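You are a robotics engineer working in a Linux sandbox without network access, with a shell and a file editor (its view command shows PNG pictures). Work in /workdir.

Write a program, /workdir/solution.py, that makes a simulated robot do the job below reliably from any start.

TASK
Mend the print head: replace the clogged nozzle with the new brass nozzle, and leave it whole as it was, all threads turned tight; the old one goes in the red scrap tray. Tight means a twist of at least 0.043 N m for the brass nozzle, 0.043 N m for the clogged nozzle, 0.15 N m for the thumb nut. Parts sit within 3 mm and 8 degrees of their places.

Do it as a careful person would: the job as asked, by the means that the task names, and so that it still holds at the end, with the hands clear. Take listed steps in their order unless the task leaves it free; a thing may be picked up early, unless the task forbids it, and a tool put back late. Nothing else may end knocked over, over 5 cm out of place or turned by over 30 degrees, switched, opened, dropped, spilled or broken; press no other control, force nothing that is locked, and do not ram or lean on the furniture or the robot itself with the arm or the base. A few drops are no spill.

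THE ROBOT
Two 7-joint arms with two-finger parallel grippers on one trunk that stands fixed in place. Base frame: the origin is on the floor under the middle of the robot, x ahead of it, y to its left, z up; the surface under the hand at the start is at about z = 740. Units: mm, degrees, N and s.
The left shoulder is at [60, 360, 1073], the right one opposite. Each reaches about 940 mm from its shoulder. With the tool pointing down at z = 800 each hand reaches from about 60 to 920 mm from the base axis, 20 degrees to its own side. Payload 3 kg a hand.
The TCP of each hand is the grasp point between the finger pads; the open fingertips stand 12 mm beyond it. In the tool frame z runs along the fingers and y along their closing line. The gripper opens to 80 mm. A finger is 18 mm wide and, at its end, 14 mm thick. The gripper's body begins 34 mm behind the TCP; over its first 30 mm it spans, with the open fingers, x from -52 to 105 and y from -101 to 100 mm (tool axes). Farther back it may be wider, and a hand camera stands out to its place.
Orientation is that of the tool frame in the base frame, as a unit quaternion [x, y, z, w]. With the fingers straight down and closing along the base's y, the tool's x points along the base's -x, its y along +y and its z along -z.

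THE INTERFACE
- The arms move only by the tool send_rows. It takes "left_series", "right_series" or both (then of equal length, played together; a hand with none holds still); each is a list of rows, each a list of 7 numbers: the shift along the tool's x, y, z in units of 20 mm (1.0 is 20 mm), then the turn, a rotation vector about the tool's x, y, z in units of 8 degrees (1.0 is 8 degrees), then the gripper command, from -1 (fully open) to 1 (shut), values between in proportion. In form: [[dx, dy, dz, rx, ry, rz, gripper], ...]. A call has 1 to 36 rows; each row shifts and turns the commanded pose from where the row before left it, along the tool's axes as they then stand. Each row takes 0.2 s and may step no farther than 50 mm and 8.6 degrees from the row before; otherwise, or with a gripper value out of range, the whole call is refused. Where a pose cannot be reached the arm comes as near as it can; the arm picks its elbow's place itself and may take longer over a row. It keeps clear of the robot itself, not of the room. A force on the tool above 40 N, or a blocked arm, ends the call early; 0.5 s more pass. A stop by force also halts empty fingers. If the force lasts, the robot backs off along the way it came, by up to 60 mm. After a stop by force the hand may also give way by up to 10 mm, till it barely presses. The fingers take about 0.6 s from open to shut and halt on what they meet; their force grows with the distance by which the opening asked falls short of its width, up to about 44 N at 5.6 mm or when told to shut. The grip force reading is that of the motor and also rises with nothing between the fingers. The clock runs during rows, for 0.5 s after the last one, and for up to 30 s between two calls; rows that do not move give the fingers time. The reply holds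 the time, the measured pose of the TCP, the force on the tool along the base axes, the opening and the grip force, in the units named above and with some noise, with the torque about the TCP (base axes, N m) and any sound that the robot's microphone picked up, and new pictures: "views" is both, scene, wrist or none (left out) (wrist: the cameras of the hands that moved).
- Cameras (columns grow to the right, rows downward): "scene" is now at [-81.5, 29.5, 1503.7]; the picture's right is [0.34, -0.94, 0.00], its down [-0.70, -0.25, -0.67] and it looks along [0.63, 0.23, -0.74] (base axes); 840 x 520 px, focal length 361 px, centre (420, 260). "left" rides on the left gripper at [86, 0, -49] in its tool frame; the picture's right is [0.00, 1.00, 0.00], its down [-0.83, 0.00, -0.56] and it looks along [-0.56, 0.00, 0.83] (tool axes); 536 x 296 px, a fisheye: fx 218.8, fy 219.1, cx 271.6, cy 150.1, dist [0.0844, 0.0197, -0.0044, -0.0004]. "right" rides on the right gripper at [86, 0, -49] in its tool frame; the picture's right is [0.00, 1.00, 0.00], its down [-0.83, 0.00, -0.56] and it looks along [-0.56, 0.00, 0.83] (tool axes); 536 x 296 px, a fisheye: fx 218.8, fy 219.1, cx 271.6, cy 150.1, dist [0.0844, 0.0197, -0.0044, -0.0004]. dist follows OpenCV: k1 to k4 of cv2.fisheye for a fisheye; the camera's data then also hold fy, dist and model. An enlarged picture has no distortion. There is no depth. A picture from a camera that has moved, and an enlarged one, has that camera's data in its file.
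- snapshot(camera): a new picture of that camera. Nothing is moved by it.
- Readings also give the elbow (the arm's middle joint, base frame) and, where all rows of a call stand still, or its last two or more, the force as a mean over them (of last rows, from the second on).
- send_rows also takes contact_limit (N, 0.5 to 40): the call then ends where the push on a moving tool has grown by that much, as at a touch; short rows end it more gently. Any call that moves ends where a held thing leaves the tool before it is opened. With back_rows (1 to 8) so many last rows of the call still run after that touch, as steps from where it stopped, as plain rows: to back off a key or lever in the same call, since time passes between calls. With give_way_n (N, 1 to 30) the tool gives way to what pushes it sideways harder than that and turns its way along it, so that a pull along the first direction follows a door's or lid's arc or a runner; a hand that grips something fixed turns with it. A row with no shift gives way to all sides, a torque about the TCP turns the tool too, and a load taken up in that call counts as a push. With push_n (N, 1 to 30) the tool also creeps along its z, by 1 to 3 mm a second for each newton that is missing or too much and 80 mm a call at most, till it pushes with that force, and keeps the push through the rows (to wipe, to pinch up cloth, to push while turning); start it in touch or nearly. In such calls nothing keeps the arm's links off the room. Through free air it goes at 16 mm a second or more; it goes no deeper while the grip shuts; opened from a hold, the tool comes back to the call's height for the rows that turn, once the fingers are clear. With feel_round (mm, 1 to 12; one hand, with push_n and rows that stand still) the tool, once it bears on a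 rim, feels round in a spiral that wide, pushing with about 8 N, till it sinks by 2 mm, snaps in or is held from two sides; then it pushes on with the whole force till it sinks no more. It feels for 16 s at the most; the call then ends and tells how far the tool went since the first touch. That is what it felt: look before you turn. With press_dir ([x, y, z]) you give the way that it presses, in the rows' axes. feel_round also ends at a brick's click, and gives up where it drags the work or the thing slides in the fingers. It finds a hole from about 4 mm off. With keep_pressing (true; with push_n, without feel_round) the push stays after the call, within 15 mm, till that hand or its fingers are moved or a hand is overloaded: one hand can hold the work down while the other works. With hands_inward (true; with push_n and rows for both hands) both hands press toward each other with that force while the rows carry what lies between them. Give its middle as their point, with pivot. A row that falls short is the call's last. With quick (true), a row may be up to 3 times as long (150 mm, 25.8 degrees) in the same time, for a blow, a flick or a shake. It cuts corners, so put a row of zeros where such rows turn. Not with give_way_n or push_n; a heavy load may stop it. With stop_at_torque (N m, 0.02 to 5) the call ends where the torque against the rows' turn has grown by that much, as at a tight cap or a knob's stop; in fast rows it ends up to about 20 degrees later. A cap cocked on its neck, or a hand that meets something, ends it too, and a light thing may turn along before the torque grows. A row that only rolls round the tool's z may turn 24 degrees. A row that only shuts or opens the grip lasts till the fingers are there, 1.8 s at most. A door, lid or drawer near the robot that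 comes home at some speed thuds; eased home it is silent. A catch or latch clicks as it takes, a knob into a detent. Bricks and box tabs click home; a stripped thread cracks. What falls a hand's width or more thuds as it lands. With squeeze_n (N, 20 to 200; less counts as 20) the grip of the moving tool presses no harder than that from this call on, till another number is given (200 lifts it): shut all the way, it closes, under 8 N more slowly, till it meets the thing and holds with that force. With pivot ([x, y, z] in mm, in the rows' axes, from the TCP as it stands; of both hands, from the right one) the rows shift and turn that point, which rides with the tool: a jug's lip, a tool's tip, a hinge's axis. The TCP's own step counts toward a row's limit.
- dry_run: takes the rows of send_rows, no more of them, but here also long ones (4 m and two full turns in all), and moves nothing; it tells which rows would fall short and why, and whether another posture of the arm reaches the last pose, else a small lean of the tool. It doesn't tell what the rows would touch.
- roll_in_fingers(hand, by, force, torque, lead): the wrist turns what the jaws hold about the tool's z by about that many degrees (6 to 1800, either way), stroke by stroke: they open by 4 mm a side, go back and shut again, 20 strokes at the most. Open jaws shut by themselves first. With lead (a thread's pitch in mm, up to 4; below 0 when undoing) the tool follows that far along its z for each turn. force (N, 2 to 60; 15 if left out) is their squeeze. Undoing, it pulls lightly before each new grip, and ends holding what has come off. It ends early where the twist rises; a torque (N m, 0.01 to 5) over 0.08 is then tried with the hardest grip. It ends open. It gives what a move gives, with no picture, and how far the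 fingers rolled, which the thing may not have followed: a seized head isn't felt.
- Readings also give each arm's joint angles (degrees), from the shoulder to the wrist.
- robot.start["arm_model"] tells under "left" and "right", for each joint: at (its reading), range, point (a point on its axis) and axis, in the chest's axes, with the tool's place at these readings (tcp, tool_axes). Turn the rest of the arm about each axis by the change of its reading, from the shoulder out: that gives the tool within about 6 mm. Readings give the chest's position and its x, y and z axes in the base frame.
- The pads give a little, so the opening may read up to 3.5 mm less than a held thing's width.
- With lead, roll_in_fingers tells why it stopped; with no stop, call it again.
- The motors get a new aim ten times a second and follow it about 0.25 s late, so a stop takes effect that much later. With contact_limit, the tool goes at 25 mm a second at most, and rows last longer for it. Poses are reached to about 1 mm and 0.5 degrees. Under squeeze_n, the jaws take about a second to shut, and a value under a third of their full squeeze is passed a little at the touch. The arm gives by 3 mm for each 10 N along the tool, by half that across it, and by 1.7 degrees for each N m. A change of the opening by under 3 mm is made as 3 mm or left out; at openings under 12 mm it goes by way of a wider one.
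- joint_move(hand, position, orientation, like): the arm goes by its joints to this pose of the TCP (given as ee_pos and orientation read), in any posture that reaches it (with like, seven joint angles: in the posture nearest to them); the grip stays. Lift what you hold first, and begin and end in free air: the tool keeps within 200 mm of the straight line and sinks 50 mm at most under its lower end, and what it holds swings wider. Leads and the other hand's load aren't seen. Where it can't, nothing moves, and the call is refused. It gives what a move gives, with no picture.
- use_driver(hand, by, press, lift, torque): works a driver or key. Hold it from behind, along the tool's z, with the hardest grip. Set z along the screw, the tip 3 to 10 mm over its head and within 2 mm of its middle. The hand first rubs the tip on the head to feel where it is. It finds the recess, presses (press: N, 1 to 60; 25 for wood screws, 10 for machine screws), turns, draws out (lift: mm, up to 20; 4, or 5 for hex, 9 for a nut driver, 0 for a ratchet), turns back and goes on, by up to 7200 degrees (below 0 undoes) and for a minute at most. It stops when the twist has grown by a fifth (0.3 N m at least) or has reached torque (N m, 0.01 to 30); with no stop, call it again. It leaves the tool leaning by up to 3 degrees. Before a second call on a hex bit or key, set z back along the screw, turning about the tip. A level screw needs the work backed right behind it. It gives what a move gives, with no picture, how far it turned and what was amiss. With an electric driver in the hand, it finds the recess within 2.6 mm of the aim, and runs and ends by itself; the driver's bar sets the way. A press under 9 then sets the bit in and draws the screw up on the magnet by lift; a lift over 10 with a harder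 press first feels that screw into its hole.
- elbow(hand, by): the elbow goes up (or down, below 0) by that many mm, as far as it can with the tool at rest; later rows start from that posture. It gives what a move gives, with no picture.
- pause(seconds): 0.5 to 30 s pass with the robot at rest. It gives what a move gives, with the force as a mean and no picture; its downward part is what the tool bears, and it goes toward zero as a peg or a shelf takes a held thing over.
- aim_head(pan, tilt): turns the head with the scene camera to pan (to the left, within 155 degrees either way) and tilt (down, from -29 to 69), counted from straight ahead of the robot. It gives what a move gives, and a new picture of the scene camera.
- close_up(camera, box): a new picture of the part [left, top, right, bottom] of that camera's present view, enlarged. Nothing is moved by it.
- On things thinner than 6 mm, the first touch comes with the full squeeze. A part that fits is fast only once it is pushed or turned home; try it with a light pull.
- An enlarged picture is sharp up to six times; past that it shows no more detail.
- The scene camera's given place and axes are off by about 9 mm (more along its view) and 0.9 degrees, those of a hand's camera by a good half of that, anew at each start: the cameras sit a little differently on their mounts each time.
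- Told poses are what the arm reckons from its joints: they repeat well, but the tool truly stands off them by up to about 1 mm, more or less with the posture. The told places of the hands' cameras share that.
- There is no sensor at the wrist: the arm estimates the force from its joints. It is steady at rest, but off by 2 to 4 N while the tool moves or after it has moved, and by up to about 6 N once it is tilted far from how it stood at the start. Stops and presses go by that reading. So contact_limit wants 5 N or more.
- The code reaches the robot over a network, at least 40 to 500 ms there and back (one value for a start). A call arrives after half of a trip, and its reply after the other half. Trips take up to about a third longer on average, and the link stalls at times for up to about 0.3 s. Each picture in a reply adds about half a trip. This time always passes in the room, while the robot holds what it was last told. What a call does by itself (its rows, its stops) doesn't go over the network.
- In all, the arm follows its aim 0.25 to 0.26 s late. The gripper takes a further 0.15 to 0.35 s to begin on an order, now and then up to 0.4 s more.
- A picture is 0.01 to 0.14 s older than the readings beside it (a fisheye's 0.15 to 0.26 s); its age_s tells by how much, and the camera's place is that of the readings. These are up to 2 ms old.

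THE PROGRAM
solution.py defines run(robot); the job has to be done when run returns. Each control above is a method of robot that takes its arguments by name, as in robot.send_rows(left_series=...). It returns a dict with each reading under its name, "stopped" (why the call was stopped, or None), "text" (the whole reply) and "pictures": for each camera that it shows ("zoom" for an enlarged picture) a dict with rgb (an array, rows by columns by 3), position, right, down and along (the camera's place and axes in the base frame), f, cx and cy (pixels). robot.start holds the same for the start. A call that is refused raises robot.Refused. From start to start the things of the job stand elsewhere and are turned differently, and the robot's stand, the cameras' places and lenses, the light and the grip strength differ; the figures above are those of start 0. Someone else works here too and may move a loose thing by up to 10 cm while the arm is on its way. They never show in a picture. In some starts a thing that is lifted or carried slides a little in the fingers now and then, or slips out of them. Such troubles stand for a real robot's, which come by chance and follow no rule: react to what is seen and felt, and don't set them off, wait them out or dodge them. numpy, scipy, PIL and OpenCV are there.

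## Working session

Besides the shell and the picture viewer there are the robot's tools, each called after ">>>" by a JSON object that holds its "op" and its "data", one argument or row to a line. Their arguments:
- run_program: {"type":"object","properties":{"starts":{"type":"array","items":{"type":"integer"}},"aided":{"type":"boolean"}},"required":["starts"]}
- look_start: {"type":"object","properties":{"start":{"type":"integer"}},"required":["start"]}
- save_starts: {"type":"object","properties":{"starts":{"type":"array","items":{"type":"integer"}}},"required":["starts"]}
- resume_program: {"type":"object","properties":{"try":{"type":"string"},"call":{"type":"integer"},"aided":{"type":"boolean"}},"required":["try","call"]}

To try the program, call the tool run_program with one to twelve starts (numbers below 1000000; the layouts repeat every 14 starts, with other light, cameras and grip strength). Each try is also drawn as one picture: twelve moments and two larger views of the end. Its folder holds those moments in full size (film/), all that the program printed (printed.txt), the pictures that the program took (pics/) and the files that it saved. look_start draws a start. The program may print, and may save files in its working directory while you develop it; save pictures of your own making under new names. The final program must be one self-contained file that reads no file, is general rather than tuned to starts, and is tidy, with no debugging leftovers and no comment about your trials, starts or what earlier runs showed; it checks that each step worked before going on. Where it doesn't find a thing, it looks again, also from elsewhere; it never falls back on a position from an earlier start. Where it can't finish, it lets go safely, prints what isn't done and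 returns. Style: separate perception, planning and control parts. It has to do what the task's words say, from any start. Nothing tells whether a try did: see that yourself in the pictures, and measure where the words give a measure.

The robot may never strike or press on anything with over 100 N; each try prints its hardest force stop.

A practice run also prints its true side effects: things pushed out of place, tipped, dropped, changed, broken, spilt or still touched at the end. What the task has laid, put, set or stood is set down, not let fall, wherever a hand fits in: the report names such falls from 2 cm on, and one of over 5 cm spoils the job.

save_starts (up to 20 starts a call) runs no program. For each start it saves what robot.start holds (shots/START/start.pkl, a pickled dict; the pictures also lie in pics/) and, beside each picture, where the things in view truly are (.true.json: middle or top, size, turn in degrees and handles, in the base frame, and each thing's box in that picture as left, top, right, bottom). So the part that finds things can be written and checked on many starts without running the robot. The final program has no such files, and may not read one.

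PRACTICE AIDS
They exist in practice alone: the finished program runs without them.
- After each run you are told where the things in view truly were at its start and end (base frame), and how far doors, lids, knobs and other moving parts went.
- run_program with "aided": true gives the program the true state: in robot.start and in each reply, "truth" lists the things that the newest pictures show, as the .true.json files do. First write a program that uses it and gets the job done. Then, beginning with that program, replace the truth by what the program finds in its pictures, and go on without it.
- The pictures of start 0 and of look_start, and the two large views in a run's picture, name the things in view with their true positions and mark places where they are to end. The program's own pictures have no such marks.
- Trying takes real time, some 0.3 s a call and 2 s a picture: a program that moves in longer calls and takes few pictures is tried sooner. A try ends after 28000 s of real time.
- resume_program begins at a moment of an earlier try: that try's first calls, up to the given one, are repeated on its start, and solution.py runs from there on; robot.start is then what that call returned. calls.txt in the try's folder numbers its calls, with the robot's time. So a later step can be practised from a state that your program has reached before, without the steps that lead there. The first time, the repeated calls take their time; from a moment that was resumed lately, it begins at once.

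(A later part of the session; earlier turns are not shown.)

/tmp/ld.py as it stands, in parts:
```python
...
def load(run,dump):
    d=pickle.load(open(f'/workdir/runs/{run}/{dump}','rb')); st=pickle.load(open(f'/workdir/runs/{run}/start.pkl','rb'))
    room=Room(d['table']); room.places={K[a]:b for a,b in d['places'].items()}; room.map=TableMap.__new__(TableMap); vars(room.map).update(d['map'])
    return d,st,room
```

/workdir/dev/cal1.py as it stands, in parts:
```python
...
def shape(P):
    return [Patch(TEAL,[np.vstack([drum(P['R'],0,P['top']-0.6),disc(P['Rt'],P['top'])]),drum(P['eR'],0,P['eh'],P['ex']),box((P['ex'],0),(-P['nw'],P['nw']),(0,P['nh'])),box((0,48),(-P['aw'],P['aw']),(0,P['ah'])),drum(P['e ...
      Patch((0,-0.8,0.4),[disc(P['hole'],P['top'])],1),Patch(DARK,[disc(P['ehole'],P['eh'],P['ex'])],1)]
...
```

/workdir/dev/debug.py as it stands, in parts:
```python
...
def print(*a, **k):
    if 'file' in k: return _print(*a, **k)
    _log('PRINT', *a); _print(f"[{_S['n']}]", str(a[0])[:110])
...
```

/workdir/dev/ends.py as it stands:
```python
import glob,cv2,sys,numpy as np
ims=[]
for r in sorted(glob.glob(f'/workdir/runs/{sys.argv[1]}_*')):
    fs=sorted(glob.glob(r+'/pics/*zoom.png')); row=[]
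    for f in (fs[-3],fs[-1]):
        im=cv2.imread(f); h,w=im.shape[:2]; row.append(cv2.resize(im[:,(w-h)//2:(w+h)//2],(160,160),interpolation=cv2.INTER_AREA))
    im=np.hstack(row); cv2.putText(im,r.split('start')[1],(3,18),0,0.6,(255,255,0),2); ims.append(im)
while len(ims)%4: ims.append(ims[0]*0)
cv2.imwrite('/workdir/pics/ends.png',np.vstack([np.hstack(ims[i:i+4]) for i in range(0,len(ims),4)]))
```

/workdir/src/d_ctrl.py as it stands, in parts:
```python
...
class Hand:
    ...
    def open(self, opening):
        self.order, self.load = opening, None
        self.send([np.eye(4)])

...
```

>>> {"op": "run_program", "data": {
  "starts": [224,225,226,227,228,229,230,231,232,233,234,235]
}}

```text
start 224: the program ran to its end; ended at 1200 s after 430 calls; force stops 0; side effects: none; picture: runs/059_start224/film.png
truly, at the start (base frame, mm): fan duct middle [680.0, 103.0, 846.0], turned -90.0 degrees; brass nozzle middle [575.0, 117.0, 746.0], turned -143.0 degrees; thumb nut middle [680.0, 148.0, 852.0], turned -90.0 degrees; red scrap tray top [669.0, 293.0, 744.0], turned -59.0 degrees; red scrap tray middle [669.0, 293.0, 751.0], turned -59.0 degrees
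truly, at the end (base frame, mm): fan duct middle [680.0, 103.0, 846.0], turned -90.0 degrees; brass nozzle middle [680.0, 100.0, 839.0], turned 144.0 degrees; thumb nut middle [680.0, 148.0, 852.0], turned 61.0 degrees; clogged nozzle middle [671.0, 294.0, 751.0], turned 119.0 degrees; red scrap tray top [669.0, 292.0, 744.0], turned -59.0 degrees
The print head is mended.

start 225: the program ran to its end; ended at 1153 s after 424 calls; force stops 0; side effects: none; picture: runs/059_start225/film.png
truly, at the start (base frame, mm): fan duct middle [680.0, 53.0, 846.0], turned -90.0 degrees; brass nozzle middle [580.0, -33.0, 746.0], turned -104.0 degrees; thumb nut middle [680.0, 98.0, 852.0], turned -90.0 degrees; red scrap tray top [746.0, 204.0, 744.0], turned 170.0 degrees; red scrap tray middle [746.0, 204.0, 751.0], turned 170.0 degrees
truly, at the end (base frame, mm): fan duct middle [680.0, 53.0, 846.0], turned -90.0 degrees; brass nozzle middle [680.0, 50.0, 839.0], turned 103.0 degrees; thumb nut middle [680.0, 98.0, 852.0], turned 75.0 degrees; clogged nozzle middle [746.0, 182.0, 751.0], turned 122.0 degrees; red scrap tray top [747.0, 204.0, 744.0], turned 170.0 degrees
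The print head is mended.

start 226: the program ran to its end; ended at 1146 s after 376 calls; force stops 0; side effects: none; picture: runs/059_start226/film.png
truly, at the start (base frame, mm): fan duct middle [680.0, 103.0, 846.0], turned -90.0 degrees; brass nozzle middle [772.0, 28.0, 746.0], turned 20.0 degrees; silicone sock middle [680.0, 100.0, 840.0], turned -90.0 degrees; thumb nut middle [680.0, 148.0, 852.0], turned -90.0 degrees; red scrap tray top [587.0, 240.0, 744.0], turned -88.0 degrees; red scrap tray middle [587.0, 240.0, 751.0], turned -88.0 degrees
truly, at the end (base frame, mm): fan duct middle [680.0, 103.0, 846.0], turned -90.0 degrees; thumb nut middle [680.0, 148.0, 852.0], turned 36.0 degrees; clogged nozzle middle [585.0, 238.0, 751.0], turned 119.0 degrees; red scrap tray top [586.0, 239.0, 744.0], turned -88.0 degrees; red scrap tray middle [586.0, 239.0, 751.0], turned -88.0 degrees
The print head is mended.

start 227: the program ran to its end; ended at 1172 s after 370 calls; force stops 0; side effects: none; picture: runs/059_start227/film.png
truly, at the start (base frame, mm): fan duct middle [730.0, 3.0, 846.0], turned -90.0 degrees; brass nozzle middle [693.0, -147.0, 746.0], turned -84.0 degrees; thumb nut middle [730.0, 48.0, 852.0], turned -90.0 degrees; red scrap tray top [751.0, 150.0, 744.0], turned -161.0 degrees; red scrap tray middle [751.0, 150.0, 751.0], turned -161.0 degrees
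truly, at the end (base frame, mm): fan duct middle [730.0, 3.0, 846.0], turned -90.0 degrees; brass nozzle middle [730.0, 0.0, 839.0], turned -170.0 degrees; thumb nut middle [730.0, 48.0, 852.0], turned 20.0 degrees; clogged nozzle middle [761.0, 172.0, 751.0], turned -180.0 degrees; red scrap tray top [751.0, 150.0, 744.0], turned -161.0 degrees
The print head is mended.

start 228: the program ran to its end; ended at 1291 s after 446 calls; force stops 0; side effects: none; picture: runs/059_start228/film.png
truly, at the start (base frame, mm): fan duct middle [730.0, 53.0, 846.0], turned -90.0 degrees; brass nozzle middle [798.0, -153.0, 746.0], turned -140.0 degrees; thumb nut middle [730.0, 98.0, 852.0], turned -90.0 degrees; red scrap tray top [851.0, -51.0, 744.0], turned -12.0 degrees
truly, at the end (base frame, mm): fan duct middle [730.0, 53.0, 846.0], turned -90.0 degrees; brass nozzle middle [730.0, 50.0, 839.0], turned -170.0 degrees; thumb nut middle [730.0, 98.0, 852.0], turned 68.0 degrees; clogged nozzle middle [819.0, -46.0, 751.0], turned -91.0 degrees; red scrap tray top [851.0, -50.0, 744.0], turned -12.0 degrees
The print head is mended.

start 229: the program ran to its end; ended at 1146 s after 434 calls; force stops 0; side effects: none; picture: runs/059_start229/film.png
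truly, at the start (base frame, mm): fan duct middle [780.0, 53.0, 846.0], turned -90.0 degrees; brass nozzle middle [659.0, 108.0, 746.0], turned -82.0 degrees; thumb nut middle [780.0, 98.0, 852.0], turned -90.0 degrees; red scrap tray top [765.0, 280.0, 744.0], turned -105.0 degrees
truly, at the end (base frame, mm): fan duct middle [780.0, 53.0, 846.0], turned -90.0 degrees; brass nozzle middle [780.0, 50.0, 839.0], turned 146.0 degrees; thumb nut middle [780.0, 98.0, 852.0], turned 110.0 degrees; clogged nozzle middle [765.0, 283.0, 751.0], turned 179.0 degrees; red scrap tray top [765.0, 280.0, 744.0], turned -105.0 degrees
The print head is mended.

start 230: the program ran to its end; ended at 1068 s after 425 calls; force stops 0; side effects: none; picture: runs/059_start230/film.png
truly, at the start (base frame, mm): fan duct middle [680.0, 3.0, 846.0], turned -90.0 degrees; brass nozzle middle [614.0, -118.0, 746.0], turned -22.0 degrees; thumb nut middle [680.0, 48.0, 852.0], turned -90.0 degrees; red scrap tray top [638.0, 150.0, 744.0], turned 29.0 degrees; red scrap tray middle [638.0, 150.0, 751.0], turned 29.0 degrees
truly, at the end (base frame, mm): fan duct middle [680.0, 3.0, 846.0], turned -90.0 degrees; brass nozzle middle [680.0, 0.0, 839.0], turned -167.0 degrees; thumb nut middle [680.0, 48.0, 852.0], turned 63.0 degrees; clogged nozzle middle [634.0, 148.0, 751.0], turned 120.0 degrees; red scrap tray top [637.0, 150.0, 744.0], turned 29.0 degrees
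The print head is mended.

start 231: the program ran to its end; ended at 1297 s after 415 calls; force stops 0; side effects: none; picture: runs/059_start231/film.png
truly, at the start (base frame, mm): fan duct middle [680.0, 3.0, 846.0], turned -90.0 degrees; brass nozzle middle [652.0, -235.0, 746.0], turned 96.0 degrees; thumb nut middle [680.0, 48.0, 852.0], turned -90.0 degrees; red scrap tray top [704.0, 260.0, 744.0], turned -89.0 degrees; red scrap tray middle [704.0, 260.0, 751.0], turned -89.0 degrees
truly, at the end (base frame, mm): fan duct middle [679.0, 3.0, 846.0], turned -90.0 degrees; brass nozzle middle [680.0, 0.0, 839.0], turned -159.0 degrees; thumb nut middle [680.0, 48.0, 852.0], turned 43.0 degrees; clogged nozzle middle [708.0, 263.0, 751.0], turned 118.0 degrees; red scrap tray top [704.0, 260.0, 744.0], turned -89.0 degrees
The print head is mended.

start 232: the program ran to its end; ended at 1159 s after 414 calls; force stops 0; side effects: none; picture: runs/059_start232/film.png
truly, at the start (base frame, mm): fan duct middle [680.0, 53.0, 846.0], turned -90.0 degrees; brass nozzle middle [597.0, -73.0, 746.0], turned 51.0 degrees; silicone sock middle [680.0, 50.0, 840.0], turned -90.0 degrees; thumb nut middle [680.0, 98.0, 852.0], turned -90.0 degrees; red scrap tray top [717.0, 167.0, 744.0], turned 159.0 degrees; red scrap tray middle [717.0, 167.0, 751.0], turned 159.0 degrees
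truly, at the end (base frame, mm): fan duct middle [680.0, 53.0, 846.0], turned -90.0 degrees; brass nozzle middle [680.0, 50.0, 839.0], turned 169.0 degrees; silicone sock middle [680.0, 50.0, 840.0], turned -91.0 degrees; thumb nut middle [680.0, 98.0, 852.0], turned 45.0 degrees; clogged nozzle middle [720.0, 180.0, 751.0], turned 121.0 degrees; red scrap tray top [717.0, 168.0, 744.0], turned 159.0 degrees
The print head is mended.

start 233: the program ran to its end; ended at 1204 s after 482 calls; force stops 0; side effects: none; picture: runs/059_start233/film.png
truly, at the start (base frame, mm): fan duct middle [730.0, 53.0, 846.0], turned -90.0 degrees; brass nozzle middle [780.0, 12.0, 746.0], turned -47.0 degrees; thumb nut middle [730.0, 98.0, 852.0], turned -90.0 degrees; red scrap tray top [695.0, 276.0, 744.0], turned -83.0 degrees; red scrap tray middle [695.0, 276.0, 751.0], turned -83.0 degrees
truly, at the end (base frame, mm): fan duct middle [730.0, 53.0, 846.0], turned -90.0 degrees; thumb nut middle [730.0, 98.0, 852.0], turned -20.0 degrees; clogged nozzle middle [695.0, 278.0, 751.0], turned 118.0 degrees; red scrap tray top [695.0, 276.0, 744.0], turned -83.0 degrees
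The print head is mended.

start 234: the program ran to its end; ended at 1210 s after 390 calls; force stops 0; side effects: none; picture: runs/059_start234/film.png
truly, at the start (base frame, mm): fan duct middle [780.0, 103.0, 846.0], turned -90.0 degrees; brass nozzle middle [708.0, 26.0, 746.0], turned -45.0 degrees; thumb nut middle [780.0, 148.0, 852.0], turned -90.0 degrees; red scrap tray top [703.0, 294.0, 744.0], turned -81.0 degrees; red scrap tray middle [703.0, 294.0, 751.0], turned -81.0 degrees
truly, at the end (base frame, mm): fan duct middle [780.0, 103.0, 846.0], turned -90.0 degrees; brass nozzle middle [780.0, 100.0, 839.0], turned -146.0 degrees; thumb nut middle [780.0, 148.0, 852.0], turned -129.0 degrees; clogged nozzle middle [708.0, 294.0, 751.0], turned 119.0 degrees; red scrap tray top [703.0, 294.0, 744.0], turned -81.0 degrees
The print head is mended.

start 235: the program ran to its end; ended at 1089 s after 401 calls; force stops 0; side effects: none; picture: runs/059_start235/film.png
truly, at the start (base frame, mm): fan duct middle [549.0, 412.0, 846.0], turned -45.0 degrees; brass nozzle middle [526.0, 311.0, 746.0], turned -77.0 degrees; silicone sock middle [552.0, 410.0, 840.0], turned -45.0 degrees; thumb nut middle [518.0, 444.0, 852.0], turned -45.0 degrees; red scrap tray top [717.0, 367.0, 744.0], turned 0.0 degrees; leaflet middle [693.0, 733.0, 873.0], turned -34.0 degrees
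truly, at the end (base frame, mm): fan duct middle [550.0, 412.0, 846.0], turned -45.0 degrees; brass nozzle middle [552.0, 410.0, 839.0], turned -43.0 degrees; silicone sock middle [552.0, 410.0, 840.0], turned -58.0 degrees; thumb nut middle [518.0, 444.0, 852.0], turned -10.0 degrees; clogged nozzle middle [714.0, 366.0, 751.0], turned 151.0 degrees; red scrap tray top [717.0, 367.0, 744.0], turned 0.0 degrees
The print head is mended.
```

```bash
cd /workdir && python dev/ends.py 059; cat runs/059_*/printed.txt | sort | uniq -c
```

```text
     12 The print head is mended.
```

View /workdir/pics/ends.png

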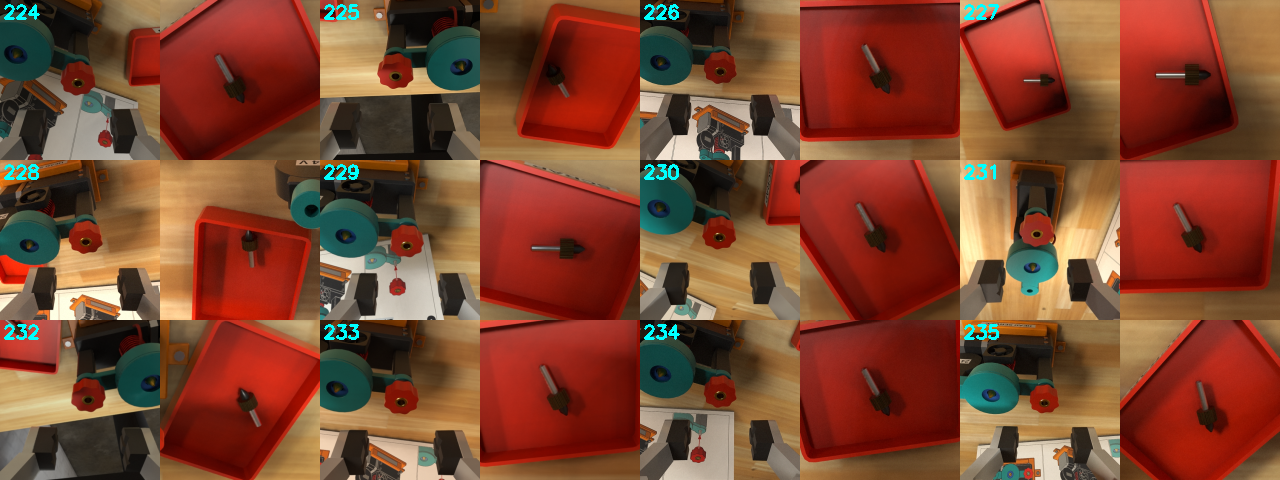

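>>> {"op": "run_program", "data": {
  "starts": [236,237,238,239,240,241,242,243,244,245,246,247]
}}

```text
start 236: the program ran to its end; ended at 815 s after 733 calls; force stops 0; side effects: none; picture: runs/060_start236/film.png
truly, at the start (base frame, mm): fan duct middle [730.0, -47.0, 846.0], turned -90.0 degrees; brass nozzle middle [819.0, 24.0, 746.0], turned -93.0 degrees; thumb nut middle [730.0, -2.0, 852.0], turned -90.0 degrees; red scrap tray top [692.0, 146.0, 744.0], turned -67.0 degrees; red scrap tray middle [692.0, 146.0, 751.0], turned -67.0 degrees
truly, at the end (base frame, mm): fan duct middle [632.0, -87.0, 748.0], turned -150.0 degrees; brass nozzle middle [819.0, 24.0, 746.0], turned -93.0 degrees; silicone sock middle [649.0, -270.0, 752.0], turned -120.0 degrees; thumb nut middle [649.0, -170.0, 748.0], turned 104.0 degrees; clogged nozzle middle [696.0, 149.0, 751.0], turned -27.0 degrees; red scrap tray top [692.0, 146.0, 744.0], turned -67.0 degrees
Setback: the brass nozzle is not to be seen
Setback: the brass nozzle is not to be seen
Setback: the brass nozzle is not to be seen
Setback: the brass nozzle is not to be seen
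Setback: the brass nozzle is not to be seen
Setback: the brass nozzle is not to be seen
Not done: fit the brass nozzle; fit the silicone sock; fit the fan duct; fit the thumb nut; check the clogged nozzle in the tray

start 237: the program ran to its end; ended at 1166 s after 401 calls; force stops 0; side effects: none; picture: runs/060_start237/film.png
truly, at the start (base frame, mm): fan duct middle [680.0, 3.0, 846.0], turned -90.0 degrees; brass nozzle middle [588.0, -166.0, 746.0], turned 137.0 degrees; thumb nut middle [680.0, 48.0, 852.0], turned -90.0 degrees; red scrap tray top [629.0, 159.0, 744.0], turned 44.0 degrees; red scrap tray middle [629.0, 159.0, 751.0], turned 44.0 degrees; leaflet middle [870.0, 63.0, 873.0], turned -101.0 degrees
truly, at the end (base frame, mm): fan duct middle [680.0, 3.0, 846.0], turned -90.0 degrees; brass nozzle middle [680.0, 0.0, 839.0], turned -168.0 degrees; thumb nut middle [680.0, 48.0, 852.0], turned 59.0 degrees; clogged nozzle middle [627.0, 157.0, 751.0], turned 122.0 degrees; red scrap tray top [629.0, 159.0, 744.0], turned 44.0 degrees
The print head is mended.

start 238: the program ran to its end; ended at 1186 s after 391 calls; force stops 0; side effects: none; picture: runs/060_start238/film.png
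truly, at the start (base frame, mm): fan duct middle [680.0, 103.0, 846.0], turned -90.0 degrees; brass nozzle middle [575.0, 117.0, 746.0], turned -143.0 degrees; thumb nut middle [680.0, 148.0, 852.0], turned -90.0 degrees; red scrap tray top [669.0, 293.0, 744.0], turned -59.0 degrees; red scrap tray middle [669.0, 293.0, 751.0], turned -59.0 degrees
truly, at the end (base frame, mm): fan duct middle [681.0, 103.0, 846.0], turned -90.0 degrees; brass nozzle middle [680.0, 100.0, 839.0], turned 144.0 degrees; thumb nut middle [680.0, 148.0, 852.0], turned 60.0 degrees; clogged nozzle middle [676.0, 298.0, 751.0], turned 121.0 degrees; red scrap tray top [669.0, 293.0, 744.0], turned -59.0 degrees
The print head is mended.

start 239: the program ran to its end; ended at 1272 s after 460 calls; force stops 0; side effects: none; picture: runs/060_start239/film.png
truly, at the start (base frame, mm): fan duct middle [680.0, 53.0, 846.0], turned -90.0 degrees; brass nozzle middle [580.0, -33.0, 746.0], turned -104.0 degrees; thumb nut middle [680.0, 98.0, 852.0], turned -90.0 degrees; red scrap tray top [746.0, 204.0, 744.0], turned 170.0 degrees; red scrap tray middle [746.0, 204.0, 751.0], turned 170.0 degrees
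truly, at the end (base frame, mm): fan duct middle [680.0, 53.0, 846.0], turned -90.0 degrees; brass nozzle middle [680.0, 50.0, 839.0], turned 174.0 degrees; thumb nut middle [680.0, 98.0, 852.0], turned 62.0 degrees; clogged nozzle middle [743.0, 205.0, 751.0], turned 150.0 degrees; red scrap tray top [747.0, 204.0, 744.0], turned 170.0 degrees
Setback: the silicone sock has slipped out of the fingers
The print head is mended.

start 240: the program ran to its end; ended at 1345 s after 458 calls; force stops 0; side effects: none; picture: runs/060_start240/film.png
truly, at the start (base frame, mm): fan duct middle [680.0, 103.0, 846.0], turned -90.0 degrees; brass nozzle middle [772.0, 28.0, 746.0], turned 20.0 degrees; thumb nut middle [680.0, 148.0, 852.0], turned -90.0 degrees; red scrap tray top [587.0, 240.0, 744.0], turned -88.0 degrees; red scrap tray middle [587.0, 240.0, 751.0], turned -88.0 degrees
truly, at the end (base frame, mm): fan duct middle [680.0, 103.0, 846.0], turned -90.0 degrees; thumb nut middle [680.0, 148.0, 852.0], turned 42.0 degrees; clogged nozzle middle [585.0, 239.0, 750.0], turned 119.0 degrees; red scrap tray top [586.0, 239.0, 744.0], turned -88.0 degrees; red scrap tray middle [586.0, 239.0, 751.0], turned -88.0 degrees
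The print head is mended.

start 241: the program ran to its end; ended at 1228 s after 429 calls; force stops 0; side effects: none; picture: runs/060_start241/film.png
truly, at the start (base frame, mm): fan duct middle [730.0, 3.0, 846.0], turned -90.0 degrees; brass nozzle middle [693.0, -147.0, 746.0], turned -84.0 degrees; thumb nut middle [730.0, 48.0, 852.0], turned -90.0 degrees; red scrap tray top [751.0, 150.0, 744.0], turned -161.0 degrees; red scrap tray middle [751.0, 150.0, 751.0], turned -161.0 degrees
truly, at the end (base frame, mm): fan duct middle [730.0, 3.0, 846.0], turned -90.0 degrees; brass nozzle middle [730.0, 0.0, 839.0], turned -163.0 degrees; thumb nut middle [730.0, 48.0, 852.0], turned 50.0 degrees; clogged nozzle middle [752.0, 147.0, 751.0], turned 179.0 degrees; red scrap tray top [752.0, 150.0, 744.0], turned -161.0 degrees
Setback: the jaws have missed the thumb nut
The print head is mended.

start 242: the program ran to its end; ended at 1196 s after 465 calls; force stops 0; side effects: none; picture: runs/060_start242/film.png
truly, at the start (base frame, mm): fan duct middle [730.0, 53.0, 846.0], turned -90.0 degrees; brass nozzle middle [798.0, -153.0, 746.0], turned -140.0 degrees; thumb nut middle [730.0, 98.0, 852.0], turned -90.0 degrees; red scrap tray top [851.0, -51.0, 744.0], turned -12.0 degrees; red scrap tray middle [851.0, -51.0, 751.0], turned -12.0 degrees
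truly, at the end (base frame, mm): fan duct middle [730.0, 53.0, 846.0], turned -90.0 degrees; brass nozzle middle [730.0, 50.0, 839.0], turned -135.0 degrees; thumb nut middle [730.0, 98.0, 852.0], turned 72.0 degrees; clogged nozzle middle [822.0, -46.0, 751.0], turned -89.0 degrees; red scrap tray top [851.0, -51.0, 744.0], turned -12.0 degrees
The print head is mended.

start 243: the program ran to its end; ended at 1102 s after 413 calls; force stops 0; side effects: none; picture: runs/060_start243/film.png
truly, at the start (base frame, mm): fan duct middle [780.0, 53.0, 846.0], turned -90.0 degrees; brass nozzle middle [659.0, 108.0, 746.0], turned -82.0 degrees; thumb nut middle [780.0, 98.0, 852.0], turned -90.0 degrees; red scrap tray top [765.0, 280.0, 744.0], turned -105.0 degrees; red scrap tray middle [765.0, 280.0, 751.0], turned -105.0 degrees
truly, at the end (base frame, mm): fan duct middle [780.0, 53.0, 846.0], turned -90.0 degrees; brass nozzle middle [780.0, 50.0, 839.0], turned -162.0 degrees; thumb nut middle [780.0, 98.0, 852.0], turned 71.0 degrees; clogged nozzle middle [765.0, 286.0, 751.0], turned 178.0 degrees; red scrap tray top [765.0, 280.0, 744.0], turned -105.0 degrees
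The print head is mended.

start 244: the program ran to its end; ended at 1021 s after 397 calls; force stops 0; side effects: none; picture: runs/060_start244/film.png
truly, at the start (base frame, mm): fan duct middle [680.0, 3.0, 846.0], turned -90.0 degrees; brass nozzle middle [614.0, -118.0, 746.0], turned -22.0 degrees; thumb nut middle [680.0, 48.0, 852.0], turned -90.0 degrees; red scrap tray top [638.0, 151.0, 744.0], turned 29.0 degrees; red scrap tray middle [638.0, 151.0, 751.0], turned 29.0 degrees
truly, at the end (base frame, mm): fan duct middle [680.0, 3.0, 846.0], turned -90.0 degrees; brass nozzle middle [680.0, 0.0, 839.0], turned -162.0 degrees; thumb nut middle [680.0, 48.0, 852.0], turned 37.0 degrees; clogged nozzle middle [637.0, 153.0, 750.0], turned -58.0 degrees; red scrap tray top [637.0, 151.0, 744.0], turned 29.0 degrees
The print head is mended.

start 245: the program ran to its end; ended at 1156 s after 424 calls; force stops 0; side effects: none; picture: runs/060_start245/film.png
truly, at the start (base frame, mm): fan duct middle [680.0, 3.0, 846.0], turned -90.0 degrees; brass nozzle middle [652.0, -235.0, 746.0], turned 96.0 degrees; thumb nut middle [680.0, 48.0, 852.0], turned -90.0 degrees; red scrap tray top [704.0, 260.0, 744.0], turned -89.0 degrees; red scrap tray middle [704.0, 260.0, 751.0], turned -89.0 degrees
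truly, at the end (base frame, mm): fan duct middle [680.0, 3.0, 846.0], turned -90.0 degrees; brass nozzle middle [680.0, 0.0, 839.0], turned -124.0 degrees; thumb nut middle [680.0, 48.0, 852.0], turned 61.0 degrees; clogged nozzle middle [705.0, 258.0, 751.0], turned 118.0 degrees; red scrap tray top [705.0, 260.0, 744.0], turned -89.0 degrees
The print head is mended.

start 246: the program ran to its end; ended at 1060 s after 402 calls; force stops 0; side effects: none; picture: runs/060_start246/film.png
truly, at the start (base frame, mm): fan duct middle [680.0, 53.0, 846.0], turned -90.0 degrees; brass nozzle middle [597.0, -73.0, 746.0], turned 51.0 degrees; silicone sock middle [680.0, 50.0, 840.0], turned -90.0 degrees; thumb nut middle [680.0, 98.0, 852.0], turned -90.0 degrees; red scrap tray top [717.0, 167.0, 744.0], turned 159.0 degrees; red scrap tray middle [717.0, 167.0, 751.0], turned 159.0 degrees
truly, at the end (base frame, mm): fan duct middle [680.0, 53.0, 846.0], turned -90.0 degrees; brass nozzle middle [680.0, 50.0, 839.0], turned -172.0 degrees; thumb nut middle [680.0, 98.0, 852.0], turned 51.0 degrees; clogged nozzle middle [716.0, 168.0, 750.0], turned 149.0 degrees; red scrap tray top [716.0, 167.0, 744.0], turned 159.0 degrees
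The print head is mended.

start 247: the program ran to its end; ended at 1232 s after 474 calls; force stops 0; side effects: none; picture: runs/060_start247/film.png
truly, at the start (base frame, mm): fan duct middle [730.0, 53.0, 846.0], turned -90.0 degrees; thumb nut middle [730.0, 98.0, 852.0], turned -90.0 degrees; red scrap tray top [695.0, 276.0, 744.0], turned -83.0 degrees; red scrap tray middle [695.0, 276.0, 751.0], turned -83.0 degrees
truly, at the end (base frame, mm): fan duct middle [730.0, 53.0, 846.0], turned -90.0 degrees; thumb nut middle [730.0, 98.0, 852.0], turned 109.0 degrees; clogged nozzle middle [697.0, 278.0, 751.0], turned 120.0 degrees; red scrap tray top [695.0, 276.0, 744.0], turned -83.0 degrees
The print head is mended.
```

```bash
cd /workdir && awk '{print $1,$2,$4}' runs/060_start236/calls.txt | awk '$3=="close_up"{c++; if(!s)s=$1; next} {if(c>=3)print s"-"$1-1, $2, c; c=0; s=0}' | head -30; python - <<'E'
import cv2, numpy as np, glob, json
run='runs/060_start236'
P=np.array([819,30,747.])
out=[]
for f in sorted(glob.glob(run+'/pics/*_zoom.json')):
    j=json.load(open(f)); d=P-np.array(j['position']); z=d@j['along']
    u,v=j['cx']+j['f']*(d@j['right'])/z, j['cy']+j['f']*(d@j['down'])/z
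    im=cv2.imread(f[:-5]+'.png'); h,w=im.shape[:2]
    if z>0 and 0<u<w and 0<v<h:
        s=j['f']/z; r=int(max(45*s,20))
        c=cv2.getRectSubPix(im,(2*r,2*r),(u,v)); c=cv2.resize(c,(200,200),interpolation=cv2.INTER_CUBIC)
        cv2.putText(c,f.split('/')[-1][:3]+f' {s:.1f} {z:.0f}',(3,18),0,0.55,(255,255,0),2); out.append(c)
print(len(out)); out=out[:30]
while len(out)%6: out.append(out[0]*0)
cv2.imwrite('pics/s236.png',np.vstack([np.hstack(out[i:i+6]) for i in range(0,len(out),6)]))
E
```

```text
36-50 64.5 15
53-55 67.4 3
217-229 560.0 13
234-246 571.6 13
250-262 579.7 13
266-278 587.5 13
282-294 593.2 13
298-315 602.7 18
318-330 612.8 13
333-345 620.1 13
348-360 626.9 13
363-375 631.9 13
380-397 642.2 18
403-415 654.8 13
419-431 662.8 13
436-448 671.1 13
455-467 679.2 13
471-488 688.8 18
492-504 699.8 13
507-519 707.2 13
523-535 715.0 13
540-552 721.5 13
556-573 731.2 18
578-590 742.9 13
594-606 750.8 13
611-623 759.0 13
627-639 764.7 13
646-663 776.5 18
670-682 789.4 13
685-697 796.6 13
148
```

View /workdir/pics/s236.png

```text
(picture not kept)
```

```bash
cd /workdir && sed -n 1,54p src/b_percep.py; sed -n 125,300p src/b_percep.py
```

```text
# ======================================================================================================================
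# PERCEPTION: shapes are fitted to the colour edges of pictures
# ======================================================================================================================

def camera_pose(picture):
    pose = np.eye(4)
    pose[:3] = np.array([picture[key] for key in ("right", "down", "along", "position")]).T
    return pose


def zoom_box(picture, point, zoom):
    """The part of a camera's plain picture to enlarge, round a point given in the camera's frame."""
    off_axis = np.arctan2(length(point[:2]), point[2])
    if "dist" in picture:
        radius = off_axis * np.polyval([*picture["dist"][::-1], 1], off_axis ** 2)
    else:
        radius = np.tan(min(off_axis, 1.4))
    pixel = (picture["cx"], picture["cy"]) + picture["f"] * radius * point[:2] / max(length(point[:2]), 1e-6)
    size = np.array(picture["rgb"].shape[1::-1])
    half = size / zoom / 2
    pixel = np.clip(pixel, half, size - half)
    return np.r_[pixel - half, pixel + half].tolist()


class View:
    """An undistorted picture and where it was taken from. A hand's view also knows its tool and jaws."""

    def __init__(self, picture, tool=None, opening=None, mount=np.zeros(6)):
        self.rgb = picture["rgb"]
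        self.tones = cv2.GaussianBlur(np.log(self.rgb.astype(np.float32) + 14), (0, 0), 0.8)
        self.size = np.array(self.rgb.shape[1::-1])
        self.focal, self.centre = picture["f"], np.array([picture["cx"], picture["cy"]])
        self.told = camera_pose(picture)
        if tool is not None:
            self.told[:3, 3] = moved(tool, CAMERA_ON_TOOL)
        self.tool, self.opening = tool, opening
        self.eye = self.eye_for(mount)

    def eye_for(self, mount):
        """The camera's pose, given its error of shift and turn along the tool's axes."""
        pivot = put_at(np.eye(4) if self.tool is None else self.tool, at(self.told))
        return pivot @ nudge(mount) @ inv(pivot) @ self.told

    def pixels(self, points):
        """The pixels of points given in the camera's frame."""
        return self.centre + self.focal * points[..., :2] / np.maximum(points[..., 2:], 1)

    def project(self, points):
        return self.pixels(moved(inv(self.eye), points))

    def on_level(self, pixel, z):
        ray = self.eye[:3, :3] @ np.r_[(pixel - self.centre) / self.focal, 1]
class Sight:
    """A shape in a view; seen(parameters) gives the shape's pose in the camera's frame."""
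    view: View
    shape: list
    seen: object
    hidden: np.ndarray


@dataclass
class Match:
    """The outline of a sight, and the edges next to it."""
    sight: Sight
    points: np.ndarray
    normals: np.ndarray
    marks: np.ndarray
    goals: np.ndarray       # where each edge lies along its normal
    trusts: np.ndarray

    @classmethod
    def of(cls, sight, values, reach):
        points, normals, cues, marks = outline(sight.view, sight.shape, sight.seen(values), sight.hidden)
        if len(points) < 12:
            return cls(sight, points[:0], normals[:0], marks[:0], np.zeros(0), np.zeros(0))
        pixels = sight.view.pixels(moved(sight.seen(values), points))
        offsets, steepness = edge_offsets(sight.view, pixels, normals, cues, reach)
        return cls(sight, points, normals, marks, np.sum(pixels * normals, axis=1) + offsets,
                   np.clip((steepness - 0.04) / 0.12, 0, 1))

    def misses(self, values):
        pixels = self.sight.view.pixels(moved(self.sight.seen(values), self.points))
        return np.sum(pixels * self.normals, axis=1) - self.goals

    def share(self, values):
        """How much of the outline lies on edges. The marks, which tell top from bottom, have a fixed part in that."""
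        hits = (np.abs(self.misses(values)) < 1.6) & (self.trusts > 0.25)
        marks = hits[self.marks].mean() if self.marks.any() else 1
        return hits[~self.marks].sum() / max(np.sum(~self.marks), 12) * (0.65 + 0.35 * marks)


def fit(sights, spreads, start=None, reaches=(14, 9, 5, 3, 3)):
    """The parameters, each near zero within its spread, that lay the outlines on edges; and each sight's share."""
    spreads = np.asarray(spreads, float)
    free = np.flatnonzero(spreads)
    values = np.zeros(len(spreads)) if start is None else np.array(start, float)
    for reach in reaches:
        matches = [Match.of(sight, values, reach) for sight in sights]
        base, *nearby = (np.concatenate([match.misses(trial) for match in matches])
                         for trial in (values, *values + 0.02 * np.eye(len(values))[free]))
        slopes, trusts = (np.array(nearby) - base).T / 0.02, np.concatenate([match.trusts for match in matches])
        step = np.zeros(len(free))
        for scale in np.geomspace(reach, max(0.7, reach / 6), 6):
            weights = trusts / (1 + ((base + slopes @ step) / scale) ** 2) ** 2 / 4
            normal = slopes.T @ (weights[:, None] * slopes) + np.diag(spreads[free] ** -2)
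            step = -np.linalg.solve(normal, slopes.T @ (weights * base) + values[free] / spreads[free] ** 2)
        values[free] += step
    return values, np.array([match.share(values) for match in matches])


def slide(view, shape, seen, hidden, reach):
    """Slide the shape across the picture, by up to reach pixels, to where its outline meets the most edges."""
    points, normals, cues, _ = outline(view, shape, seen, hidden)
    if len(points) < 12:
        return 0.0, seen
    points, normals, cues = (part[::1 + len(points) // 90] for part in (points, normals, cues))
    stride = max(1.5, reach / 12)
    steps = np.arange(-reach, reach + 0.1, stride)
    shifts = np.array(list(itertools.product(steps, steps)))
    pixels, across = view.pixels(moved(seen, points))[:, None] + shifts, 1.3 * stride * normals[:, None]
    fall = sample(view.tones, pixels - across) - sample(view.tones, pixels + across)
    scores = np.clip(np.einsum("nmc,nc->nm", fall, cues), -0.1, 0.35).mean(axis=0)
    depth = moved(seen, points)[:, 2].mean()
    return scores.max(), shift(*shifts[scores.argmax()] * depth / view.focal) @ seen


def rim(mask, width):
    """The pixels just outside a mask."""
    return cv2.dilate(mask, np.ones((2 * width + 1,) * 2)) > cv2.dilate(mask, np.ones((3, 3)))


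def colour_match(view, shape, seen, hidden):
    """From 0 to 1: whether the shape's solid patches have their colours, and the first one's ends at its outline.

    A patch that mirrors has no colour of its own; it only has to differ from what is beside it."""
    masks = [view.mask([moved(seen, piece) for piece in patch.pieces]) for patch in shape if not patch.facing]
    width = int(0.1 * np.sqrt(masks[0].sum())) + 2

    def share(test, region):
        tones = view.tones[region & (hidden == 0)]
        return test(tones).mean() if len(tones) > 8 else 0.5

    corners = view.pixels(moved(seen, np.vstack(shape[0].pieces)))
    in_sight = view.shows(corners).mean() * np.sum(masks[0] > hidden) / max(masks[0].sum(), 1)
    match = min(1, in_sight / 0.3) * min(1, 1.3 - 1.3 * share(shape[0].colour.covers, rim(masks[0], width)))
    in_front = np.zeros_like(hidden)
    for patch, mask in zip(shape, masks):
        test = patch.colour.covers
        if patch.colour.mirrors:
            test = partial(stand_out, view.tones[rim(mask, width) > (in_front | hidden)])
        match *= min(1, share(test, mask > in_front) / 0.5)
        in_front |= mask
    return match


def stand_out(ground, tones):
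    """Which tones are unlike those of the ground."""
    if len(ground) < 8:
        return np.ones(len(tones))
    ground = ground[::1 + len(ground) // 60]
    return np.quantile(np.linalg.norm(tones[:, None] - ground, axis=2), 0.1, axis=1) > 0.2


SURE, LIKELY = 0.4, 0.25    # the qualities from which a fit is believed: by itself, and for want of a better one
MOUNT_SPREAD = (7, 5, 7, 0.35, 0.35, 0.35)
ON_TABLE = (15, 15, 0.3, 0.2, 0.2, 20)


def refine(view, kind, pose, spreads=ON_TABLE, others=(), axes=np.eye(4), reach=3.0):
    """Fit a pose that is right to about reach mm. The spreads are along the given axes. Returns quality and pose."""
    pivot = put_at(axes, moved(pose, kind.middle))
    seen = inv(view.eye) @ pivot
    sight = Sight(view, kind.shape, lambda step: seen @ nudge(step) @ inv(pivot) @ pose @ turn(z=step[6]),
                  view.hidden(others))
    spreads = (*spreads, max(kind.spins) * lies(pose))      # a thing on its side may have rolled
    first = int(np.clip(reach * view.focal / max(seen[2, 3], 1), 4, 40))
    step, shares = fit([sight], spreads, reaches=np.geomspace(first, 3, 5).round().tolist() + [3])
    quality = shares[0] * colour_match(view, kind.shape, sight.seen(step), sight.hidden)
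    return quality, view.eye @ sight.seen(step)


def best(hits):
    """The best of some (quality, result)s; of none, one of no quality."""
    return max(hits, key=lambda hit: hit[0], default=(0.0, None))


def blobs(view, kind, level, hidden):
    """Pixels that stand out in the kind's colour at the kind's size, the plainest first."""
    distance = length(view.on_level(view.size / 2, level) - at(view.eye))
    size = kind.radius * view.focal / min(distance, 1500)
    shrink = max(1.0, size / 6)
    coloured = (kind.shape[0].colour.covers(view.tones) & (hidden == 0)).astype(np.float32)
    coloured = cv2.resize(coloured, None, fx=1 / shrink, fy=1 / shrink, interpolation=cv2.INTER_AREA)
    near, wide = (cv2.GaussianBlur(coloured, (0, 0), share * size / shrink, borderType=cv2.BORDER_CONSTANT)
                  for share in (0.6, 1.6))
    contrast = near - wide
    peaks = np.argwhere((contrast >= cv2.dilate(contrast, np.ones((7, 7)))) & (contrast > 0.1))
    return (peaks[np.argsort(-contrast[tuple(peaks.T)]), ::-1] + 0.5) * shrink - 0.5


def search(view, kind, table, allowed=lambda point: True, others=(), tries=5):
    """Where a thing rests in the view: a list of (quality, pose), the best first."""
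    hidden, found = view.hidden(others), []
    level = table + moved(kind.rests[0][0], kind.middle)[2]
    pixels = [pixel for pixel in blobs(view, kind, level, hidden)[:60] if allowed(view.on_level(pixel, level))]
    for pixel in pixels[:tries]:
        for rest, yaws in kind.rests:
            height = table + moved(rest, kind.middle)[2]
            spot = view.on_level(pixel, height)
            reach = 0.5 * kind.radius * view.focal / length(spot - at(view.eye))
            guesses = []
            for yaw in yaws:
                pose = turn(z=azimuth(spot - at(view.eye)) + yaw) @ rest
                pose = shift(*(spot - moved(pose, kind.middle))) @ pose
                score, seen = slide(view, kind.shape, inv(view.eye) @ pose, hidden, reach)
                there = view.on_level(view.pixels(moved(seen, kind.middle)), height)
                guesses.append((score, shift(*(there - spot)) @ pose))
            guesses = [guess for _, guess in sorted(guesses, key=lambda guess: -guess[0])]
            reversed_ones = [guess for guess in guesses[2:] if not is_near(guess, guesses[0], np.inf, 130)]
            for guess in guesses[:2] + reversed_ones[:1]:
                quality, pose = refine(view, kind, guess, others=others, reach=0.25 * kind.radius)
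                if 0.05 < quality < 0.6:
                    quality, pose = best(refine(view, kind, pose @ turn(z=spin), others=others, reach=0.2 * kind.radius)
                                         for spin in kind.spins)
                found.append((quality, pose))
    return sorted(found, key=lambda hit: -hit[0])
```

```bash
cd /workdir && sed -n 100,136p src/a_head.py; sed -n 300,420p src/b_percep.py; cat dev/reg.py
```

```text
@dataclass
class Colour:
    """A colour, in terms of the logarithms of red, green and blue."""
    cue: tuple                  # weights whose sum is higher on this colour than beside it
    redness: tuple = (-9, 9)    # the range of red less green
    yellowness: tuple = (-9, 9)     # of green less blue
    brightness: tuple = (0, 9)      # of green
    mirrors: bool = False           # whether it has no colour of its own but that of what is near it

    def covers(self, tones):
        red, green, blue = np.moveaxis(tones, -1, 0)
        tests = ((red - green, self.redness), (green - blue, self.yellowness), (green, self.brightness))
        return np.all([(value > low) & (value < high) for value, (low, high) in tests], axis=0)


TEAL = Colour((-0.7, 0.7, 0), redness=(-9, -0.1), yellowness=(-0.15, 0.4))
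RED = Colour((0.45, -0.9, 0.45), redness=(0.6, 9))
BLUE = Colour((-0.7, 0, 0.7), redness=(-9, 0.05), yellowness=(-9, -0.15))
ORANGE = Colour((0.8, -0.2, -0.6), redness=(0.33, 0.9), yellowness=(0.4, 9))
BRASS = Colour((0, 1, -1), redness=(0.1, 0.7), yellowness=(0.6, 9))
GREY = Colour((-0.7, -0.3, 1), redness=(-0.15, 0.3), yellowness=(-0.15, 0.3))
STEEL = Colour((-0.9, -0.3, 1.5), mirrors=True)
WHITE = Colour((-0.4, 0, 0.8), redness=(-0.15, 0.2), yellowness=(-0.15, 0.24), brightness=(4.7, 9))
DARK = Colour((-0.33, -0.34, -0.33), redness=(-0.2, 0.6), brightness=(0, 4.15))
HOLE = Colour((0.45, -1.05, 0.4))       # whatever shows through a hole in teal
WOOD = Colour((0, 1.3, -1), redness=(-0.06, 0.45), yellowness=(0.12, 0.75), brightness=(4.0, 9))


@dataclass
class Patch:
    """A region of one colour: a union of convex pieces, each given by its corners."""
    colour: Colour
    pieces: list
    facing: int = 0     # +1 or -1 for a flat mark that shows only from above or from below


@dataclass(eq=False)

def without_steel(kind):
    return replace(kind, shape=[patch for patch in kind.shape if patch.colour is not STEEL])


def in_hand(view, kind, held):
    """The pose of a held thing in the tool's frame, and whether it is seen to sit at the angle it was taken at.

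    One camera can hardly tell a shift along its ray, so the pose is kept unless the thing has plainly slid or swung.
    A nozzle's shank may blend in with what is behind it; it only serves to tell which way round the nozzle is."""
    jaws = view.tool @ np.diag([1, min(1, view.opening / (2 * kind.radius)) if kind is SOCK else 1, 1, 1])
    middle = moved(held, kind.middle)

    def fitted(look, slides=(0, 5, -5), swings=(0,), give=0):
        spreads = (0.1 * give, 0.5, 3, 0.5, 3 * give, {NUT: 8, DUCT: 3}.get(kind, 0.7))
        guesses = [shift(*middle) @ nudge((0, 0, slid, 0, swung, 0)) @ shift(*-middle) @ held @ turn(z=spin)
                   for slid, swung, spin in itertools.product(slides, swings, kind.spins)]
        quality, pose = best(refine(view, look, jaws @ guess, spreads, axes=view.tool, reach=4) for guess in guesses)
        pose = inv(jaws) @ pose
        return quality, put_at(turn(*turn_of(pose)), at(pose))

    quality, pose = fitted(without_steel(kind), (0,))
    if quality < 0.6:
        quality, pose = best([(quality + 0.1, pose), fitted(without_steel(kind), (5, -5))])
    rival, bar = best([]), quality + 0.15
    if kind in NOZZLES:
        rival, bar = fitted(kind, swings=(180,)), fitted(kind)[0]
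    elif quality < 0.55 or kind is DUCT:
        rival = fitted(kind, swings=(0, 12, -12, 25, -25, 180), give=1)
    if rival[0] > max(SURE, bar) and angle_between(rival[1][:3, 2], held[:3, 2]) > 4:
        return rival[1], False
    if quality < SURE:
        return held, False
    slid = (moved(pose, kind.middle) - middle)[2]
    return shift(z=-slid * (abs(slid) < 1.5)) @ pose, True


def on_seat(view, kind, seat):
    """How far above its seat a part is, and the quality. A nozzle's steel shank is out of sight there."""
    spreads = (0.4, 0.4, 3, 0.4, 0.4, 15 * (kind is NUT) + 0.5)
    quality, pose = best(refine(view, without_steel(kind), seat @ shift(z=height) @ turn(z=yaw), spreads)
                         for height in np.arange(0, kind.entry + 1, 3) for yaw in kind.spins)
    return (inv(seat) @ pose)[2, 3], quality


def calibrate_on_pads(view):
    """The error of a hand camera's mount, from where it sees the finger pads; and how well they fit."""
    sight = pad_sight(view)
    middle = moved(inv(view.told), at(view.tool))
    results = []
    for depth in range(-30, 31, 5):
        seen = shift(*middle * depth / length(middle)) @ inv(view.told) @ view.tool
        seen = slide(view, sight.shape, seen, sight.hidden, 0.15 * view.focal)[1]
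        start = np.r_[at(inv(seen)) - CAMERA_ON_TOOL, 0, 0, 0]
        mount, shares = fit([sight], MOUNT_SPREAD, start)
        results.append((shares[0], mount))
    return best(results)[::-1]


def pad_sight(view):
    return Sight(view, [Patch(DARK, pad_pieces(view.opening))],
                 lambda values: inv(view.eye_for(values[:6])) @ view.tool, np.zeros(view.rgb.shape[:2], np.uint8))


def calibrate_on_head(pad_view, views, mount, head):
    """The mount's error, the print head's pose and the nut's yaw on it, from views all round; and the worst fit."""
    def sights(values):
        result = [pad_sight(pad_view)]
        nut = [moved(head @ nudge(values[6:12]) @ NUT.seat, drum(13.5, 0, 17.5))]
        for view in views:
            def seen(values, view=view):
                return inv(view.eye_for(values[:6])) @ head @ nudge(values[6:12])

            view.eye = view.eye_for(values[:6])
            result += [Sight(view, DUCT.shape, lambda v, seen=seen: seen(v) @ DUCT.seat, view.hidden(nut)),
                       Sight(view, NUT.shape, lambda v, seen=seen: seen(v) @ NUT.seat @ turn(z=v[12]), view.hidden())]
        return result

    spreads = (*MOUNT_SPREAD, 10, 10, 10, 0, 0, 5, 30)
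    values = np.r_[mount, np.zeros(7)]
    values = fit(sights(values), spreads, values, reaches=(30, 20, 12, 8))[0]
    results = [fit(sights(values), spreads, np.r_[values[:12], yaw], reaches=(6, 4, 3, 3)) for yaw in NUT.spins]
    values, shares = max(results, key=lambda result: result[1].sum())
    return values[:6], head @ nudge(values[6:12]), values[12], np.median(shares[1::2])


class TableMap:
    """The table from above, drawn from one view: how far its top goes, and where it is bare."""
    CELL, HALF = 4, 130     # mm, and cells to each side

    def __init__(self, view, frame):
        self.frame = frame
        ring = np.round(view.project(moved(frame, disc(110, 0, corners=120))))
        warmth, woody = view.tones @ np.float32(WOOD.cue), WOOD.covers(view.tones) & (view.hidden() == 0)
        usual = np.median(sample(warmth, ring)[sample(woody.astype(np.uint8), ring) > 0])
        wood = cv2.morphologyEx((woody & (warmth > usual - 0.22)).astype(np.uint8), cv2.MORPH_CLOSE, np.ones((5, 5)))
        labels = cv2.connectedComponents(cv2.morphologyEx(wood, cv2.MORPH_OPEN, np.ones((7, 7))))[1]
        near = sample(labels.astype(np.float32), ring).astype(int)
        stretch = np.argwhere(labels == np.bincount(near[near > 0], minlength=1).argmax())[:, ::-1]
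        top = cv2.fillConvexPoly(np.zeros_like(wood), cv2.convexHull(stretch.astype(np.int32)), 1)
        x, y = np.meshgrid(*[self.CELL * np.arange(-self.HALF, self.HALF + 1)] * 2)
        pixels = view.project(moved(frame, np.dstack([x, y, 0 * x])))
        seen = (sample(top, pixels) > 0) & view.shows(pixels)
        self.top = seen | (y < 0) | ~view.shows(pixels) & (y < y[seen].max(initial=0))
        self.bare = self.CELL * cv2.distanceTransform(sample(wood & top, pixels) * view.shows(pixels), cv2.DIST_L2, 3)

    def read(self, layer, points):
        cells = np.clip(np.round(moved(inv(self.frame), points) / self.CELL + self.HALF), 0, 2 * self.HALF).astype(int)
        return layer[cells[..., 1], cells[..., 0]]
exec(open('/workdir/dev/lib.py').read())
# regression set of close views of nozzles on the table
def nozzle_set():
    out=[]
    for run in sorted(os.path.basename(p) for p in glob.glob('/workdir/runs/0*_start*') if os.path.exists(p+'/rec.pkl') and os.path.basename(p)>'016'):
        for r in recs(run,'search','nozzle'):
            t=r.get('truth')
            if not t or abs(t['tilt']-90)>6 or t['centre'][2]>755 or t['centre'][2]<740: continue
            v=view_of(r); c=np.array(t['centre'])
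            if v.shows(v.project(c),25) and v.hidden()[tuple(v.project(c).astype(int)[::-1])]==0: out.append((r,v,c))
    return out
```

```bash
cd /workdir && python - <<'E'
import cv2, numpy as np, glob
run='runs/060_start236/pics/'
ims=[cv2.resize(cv2.imread(run+f),(536,296)) for f in ('000_left.png','000_right.png','237_zoom.png','242_zoom.png')]
cv2.imwrite('pics/s236.png',np.vstack([np.hstack(ims[:2]),np.hstack(ims[2:])]))
E
ls shots | wc -l; ls -d runs/*/pics | wc -l; du -sh runs
```

```text
14
273
8.0G	runs
```

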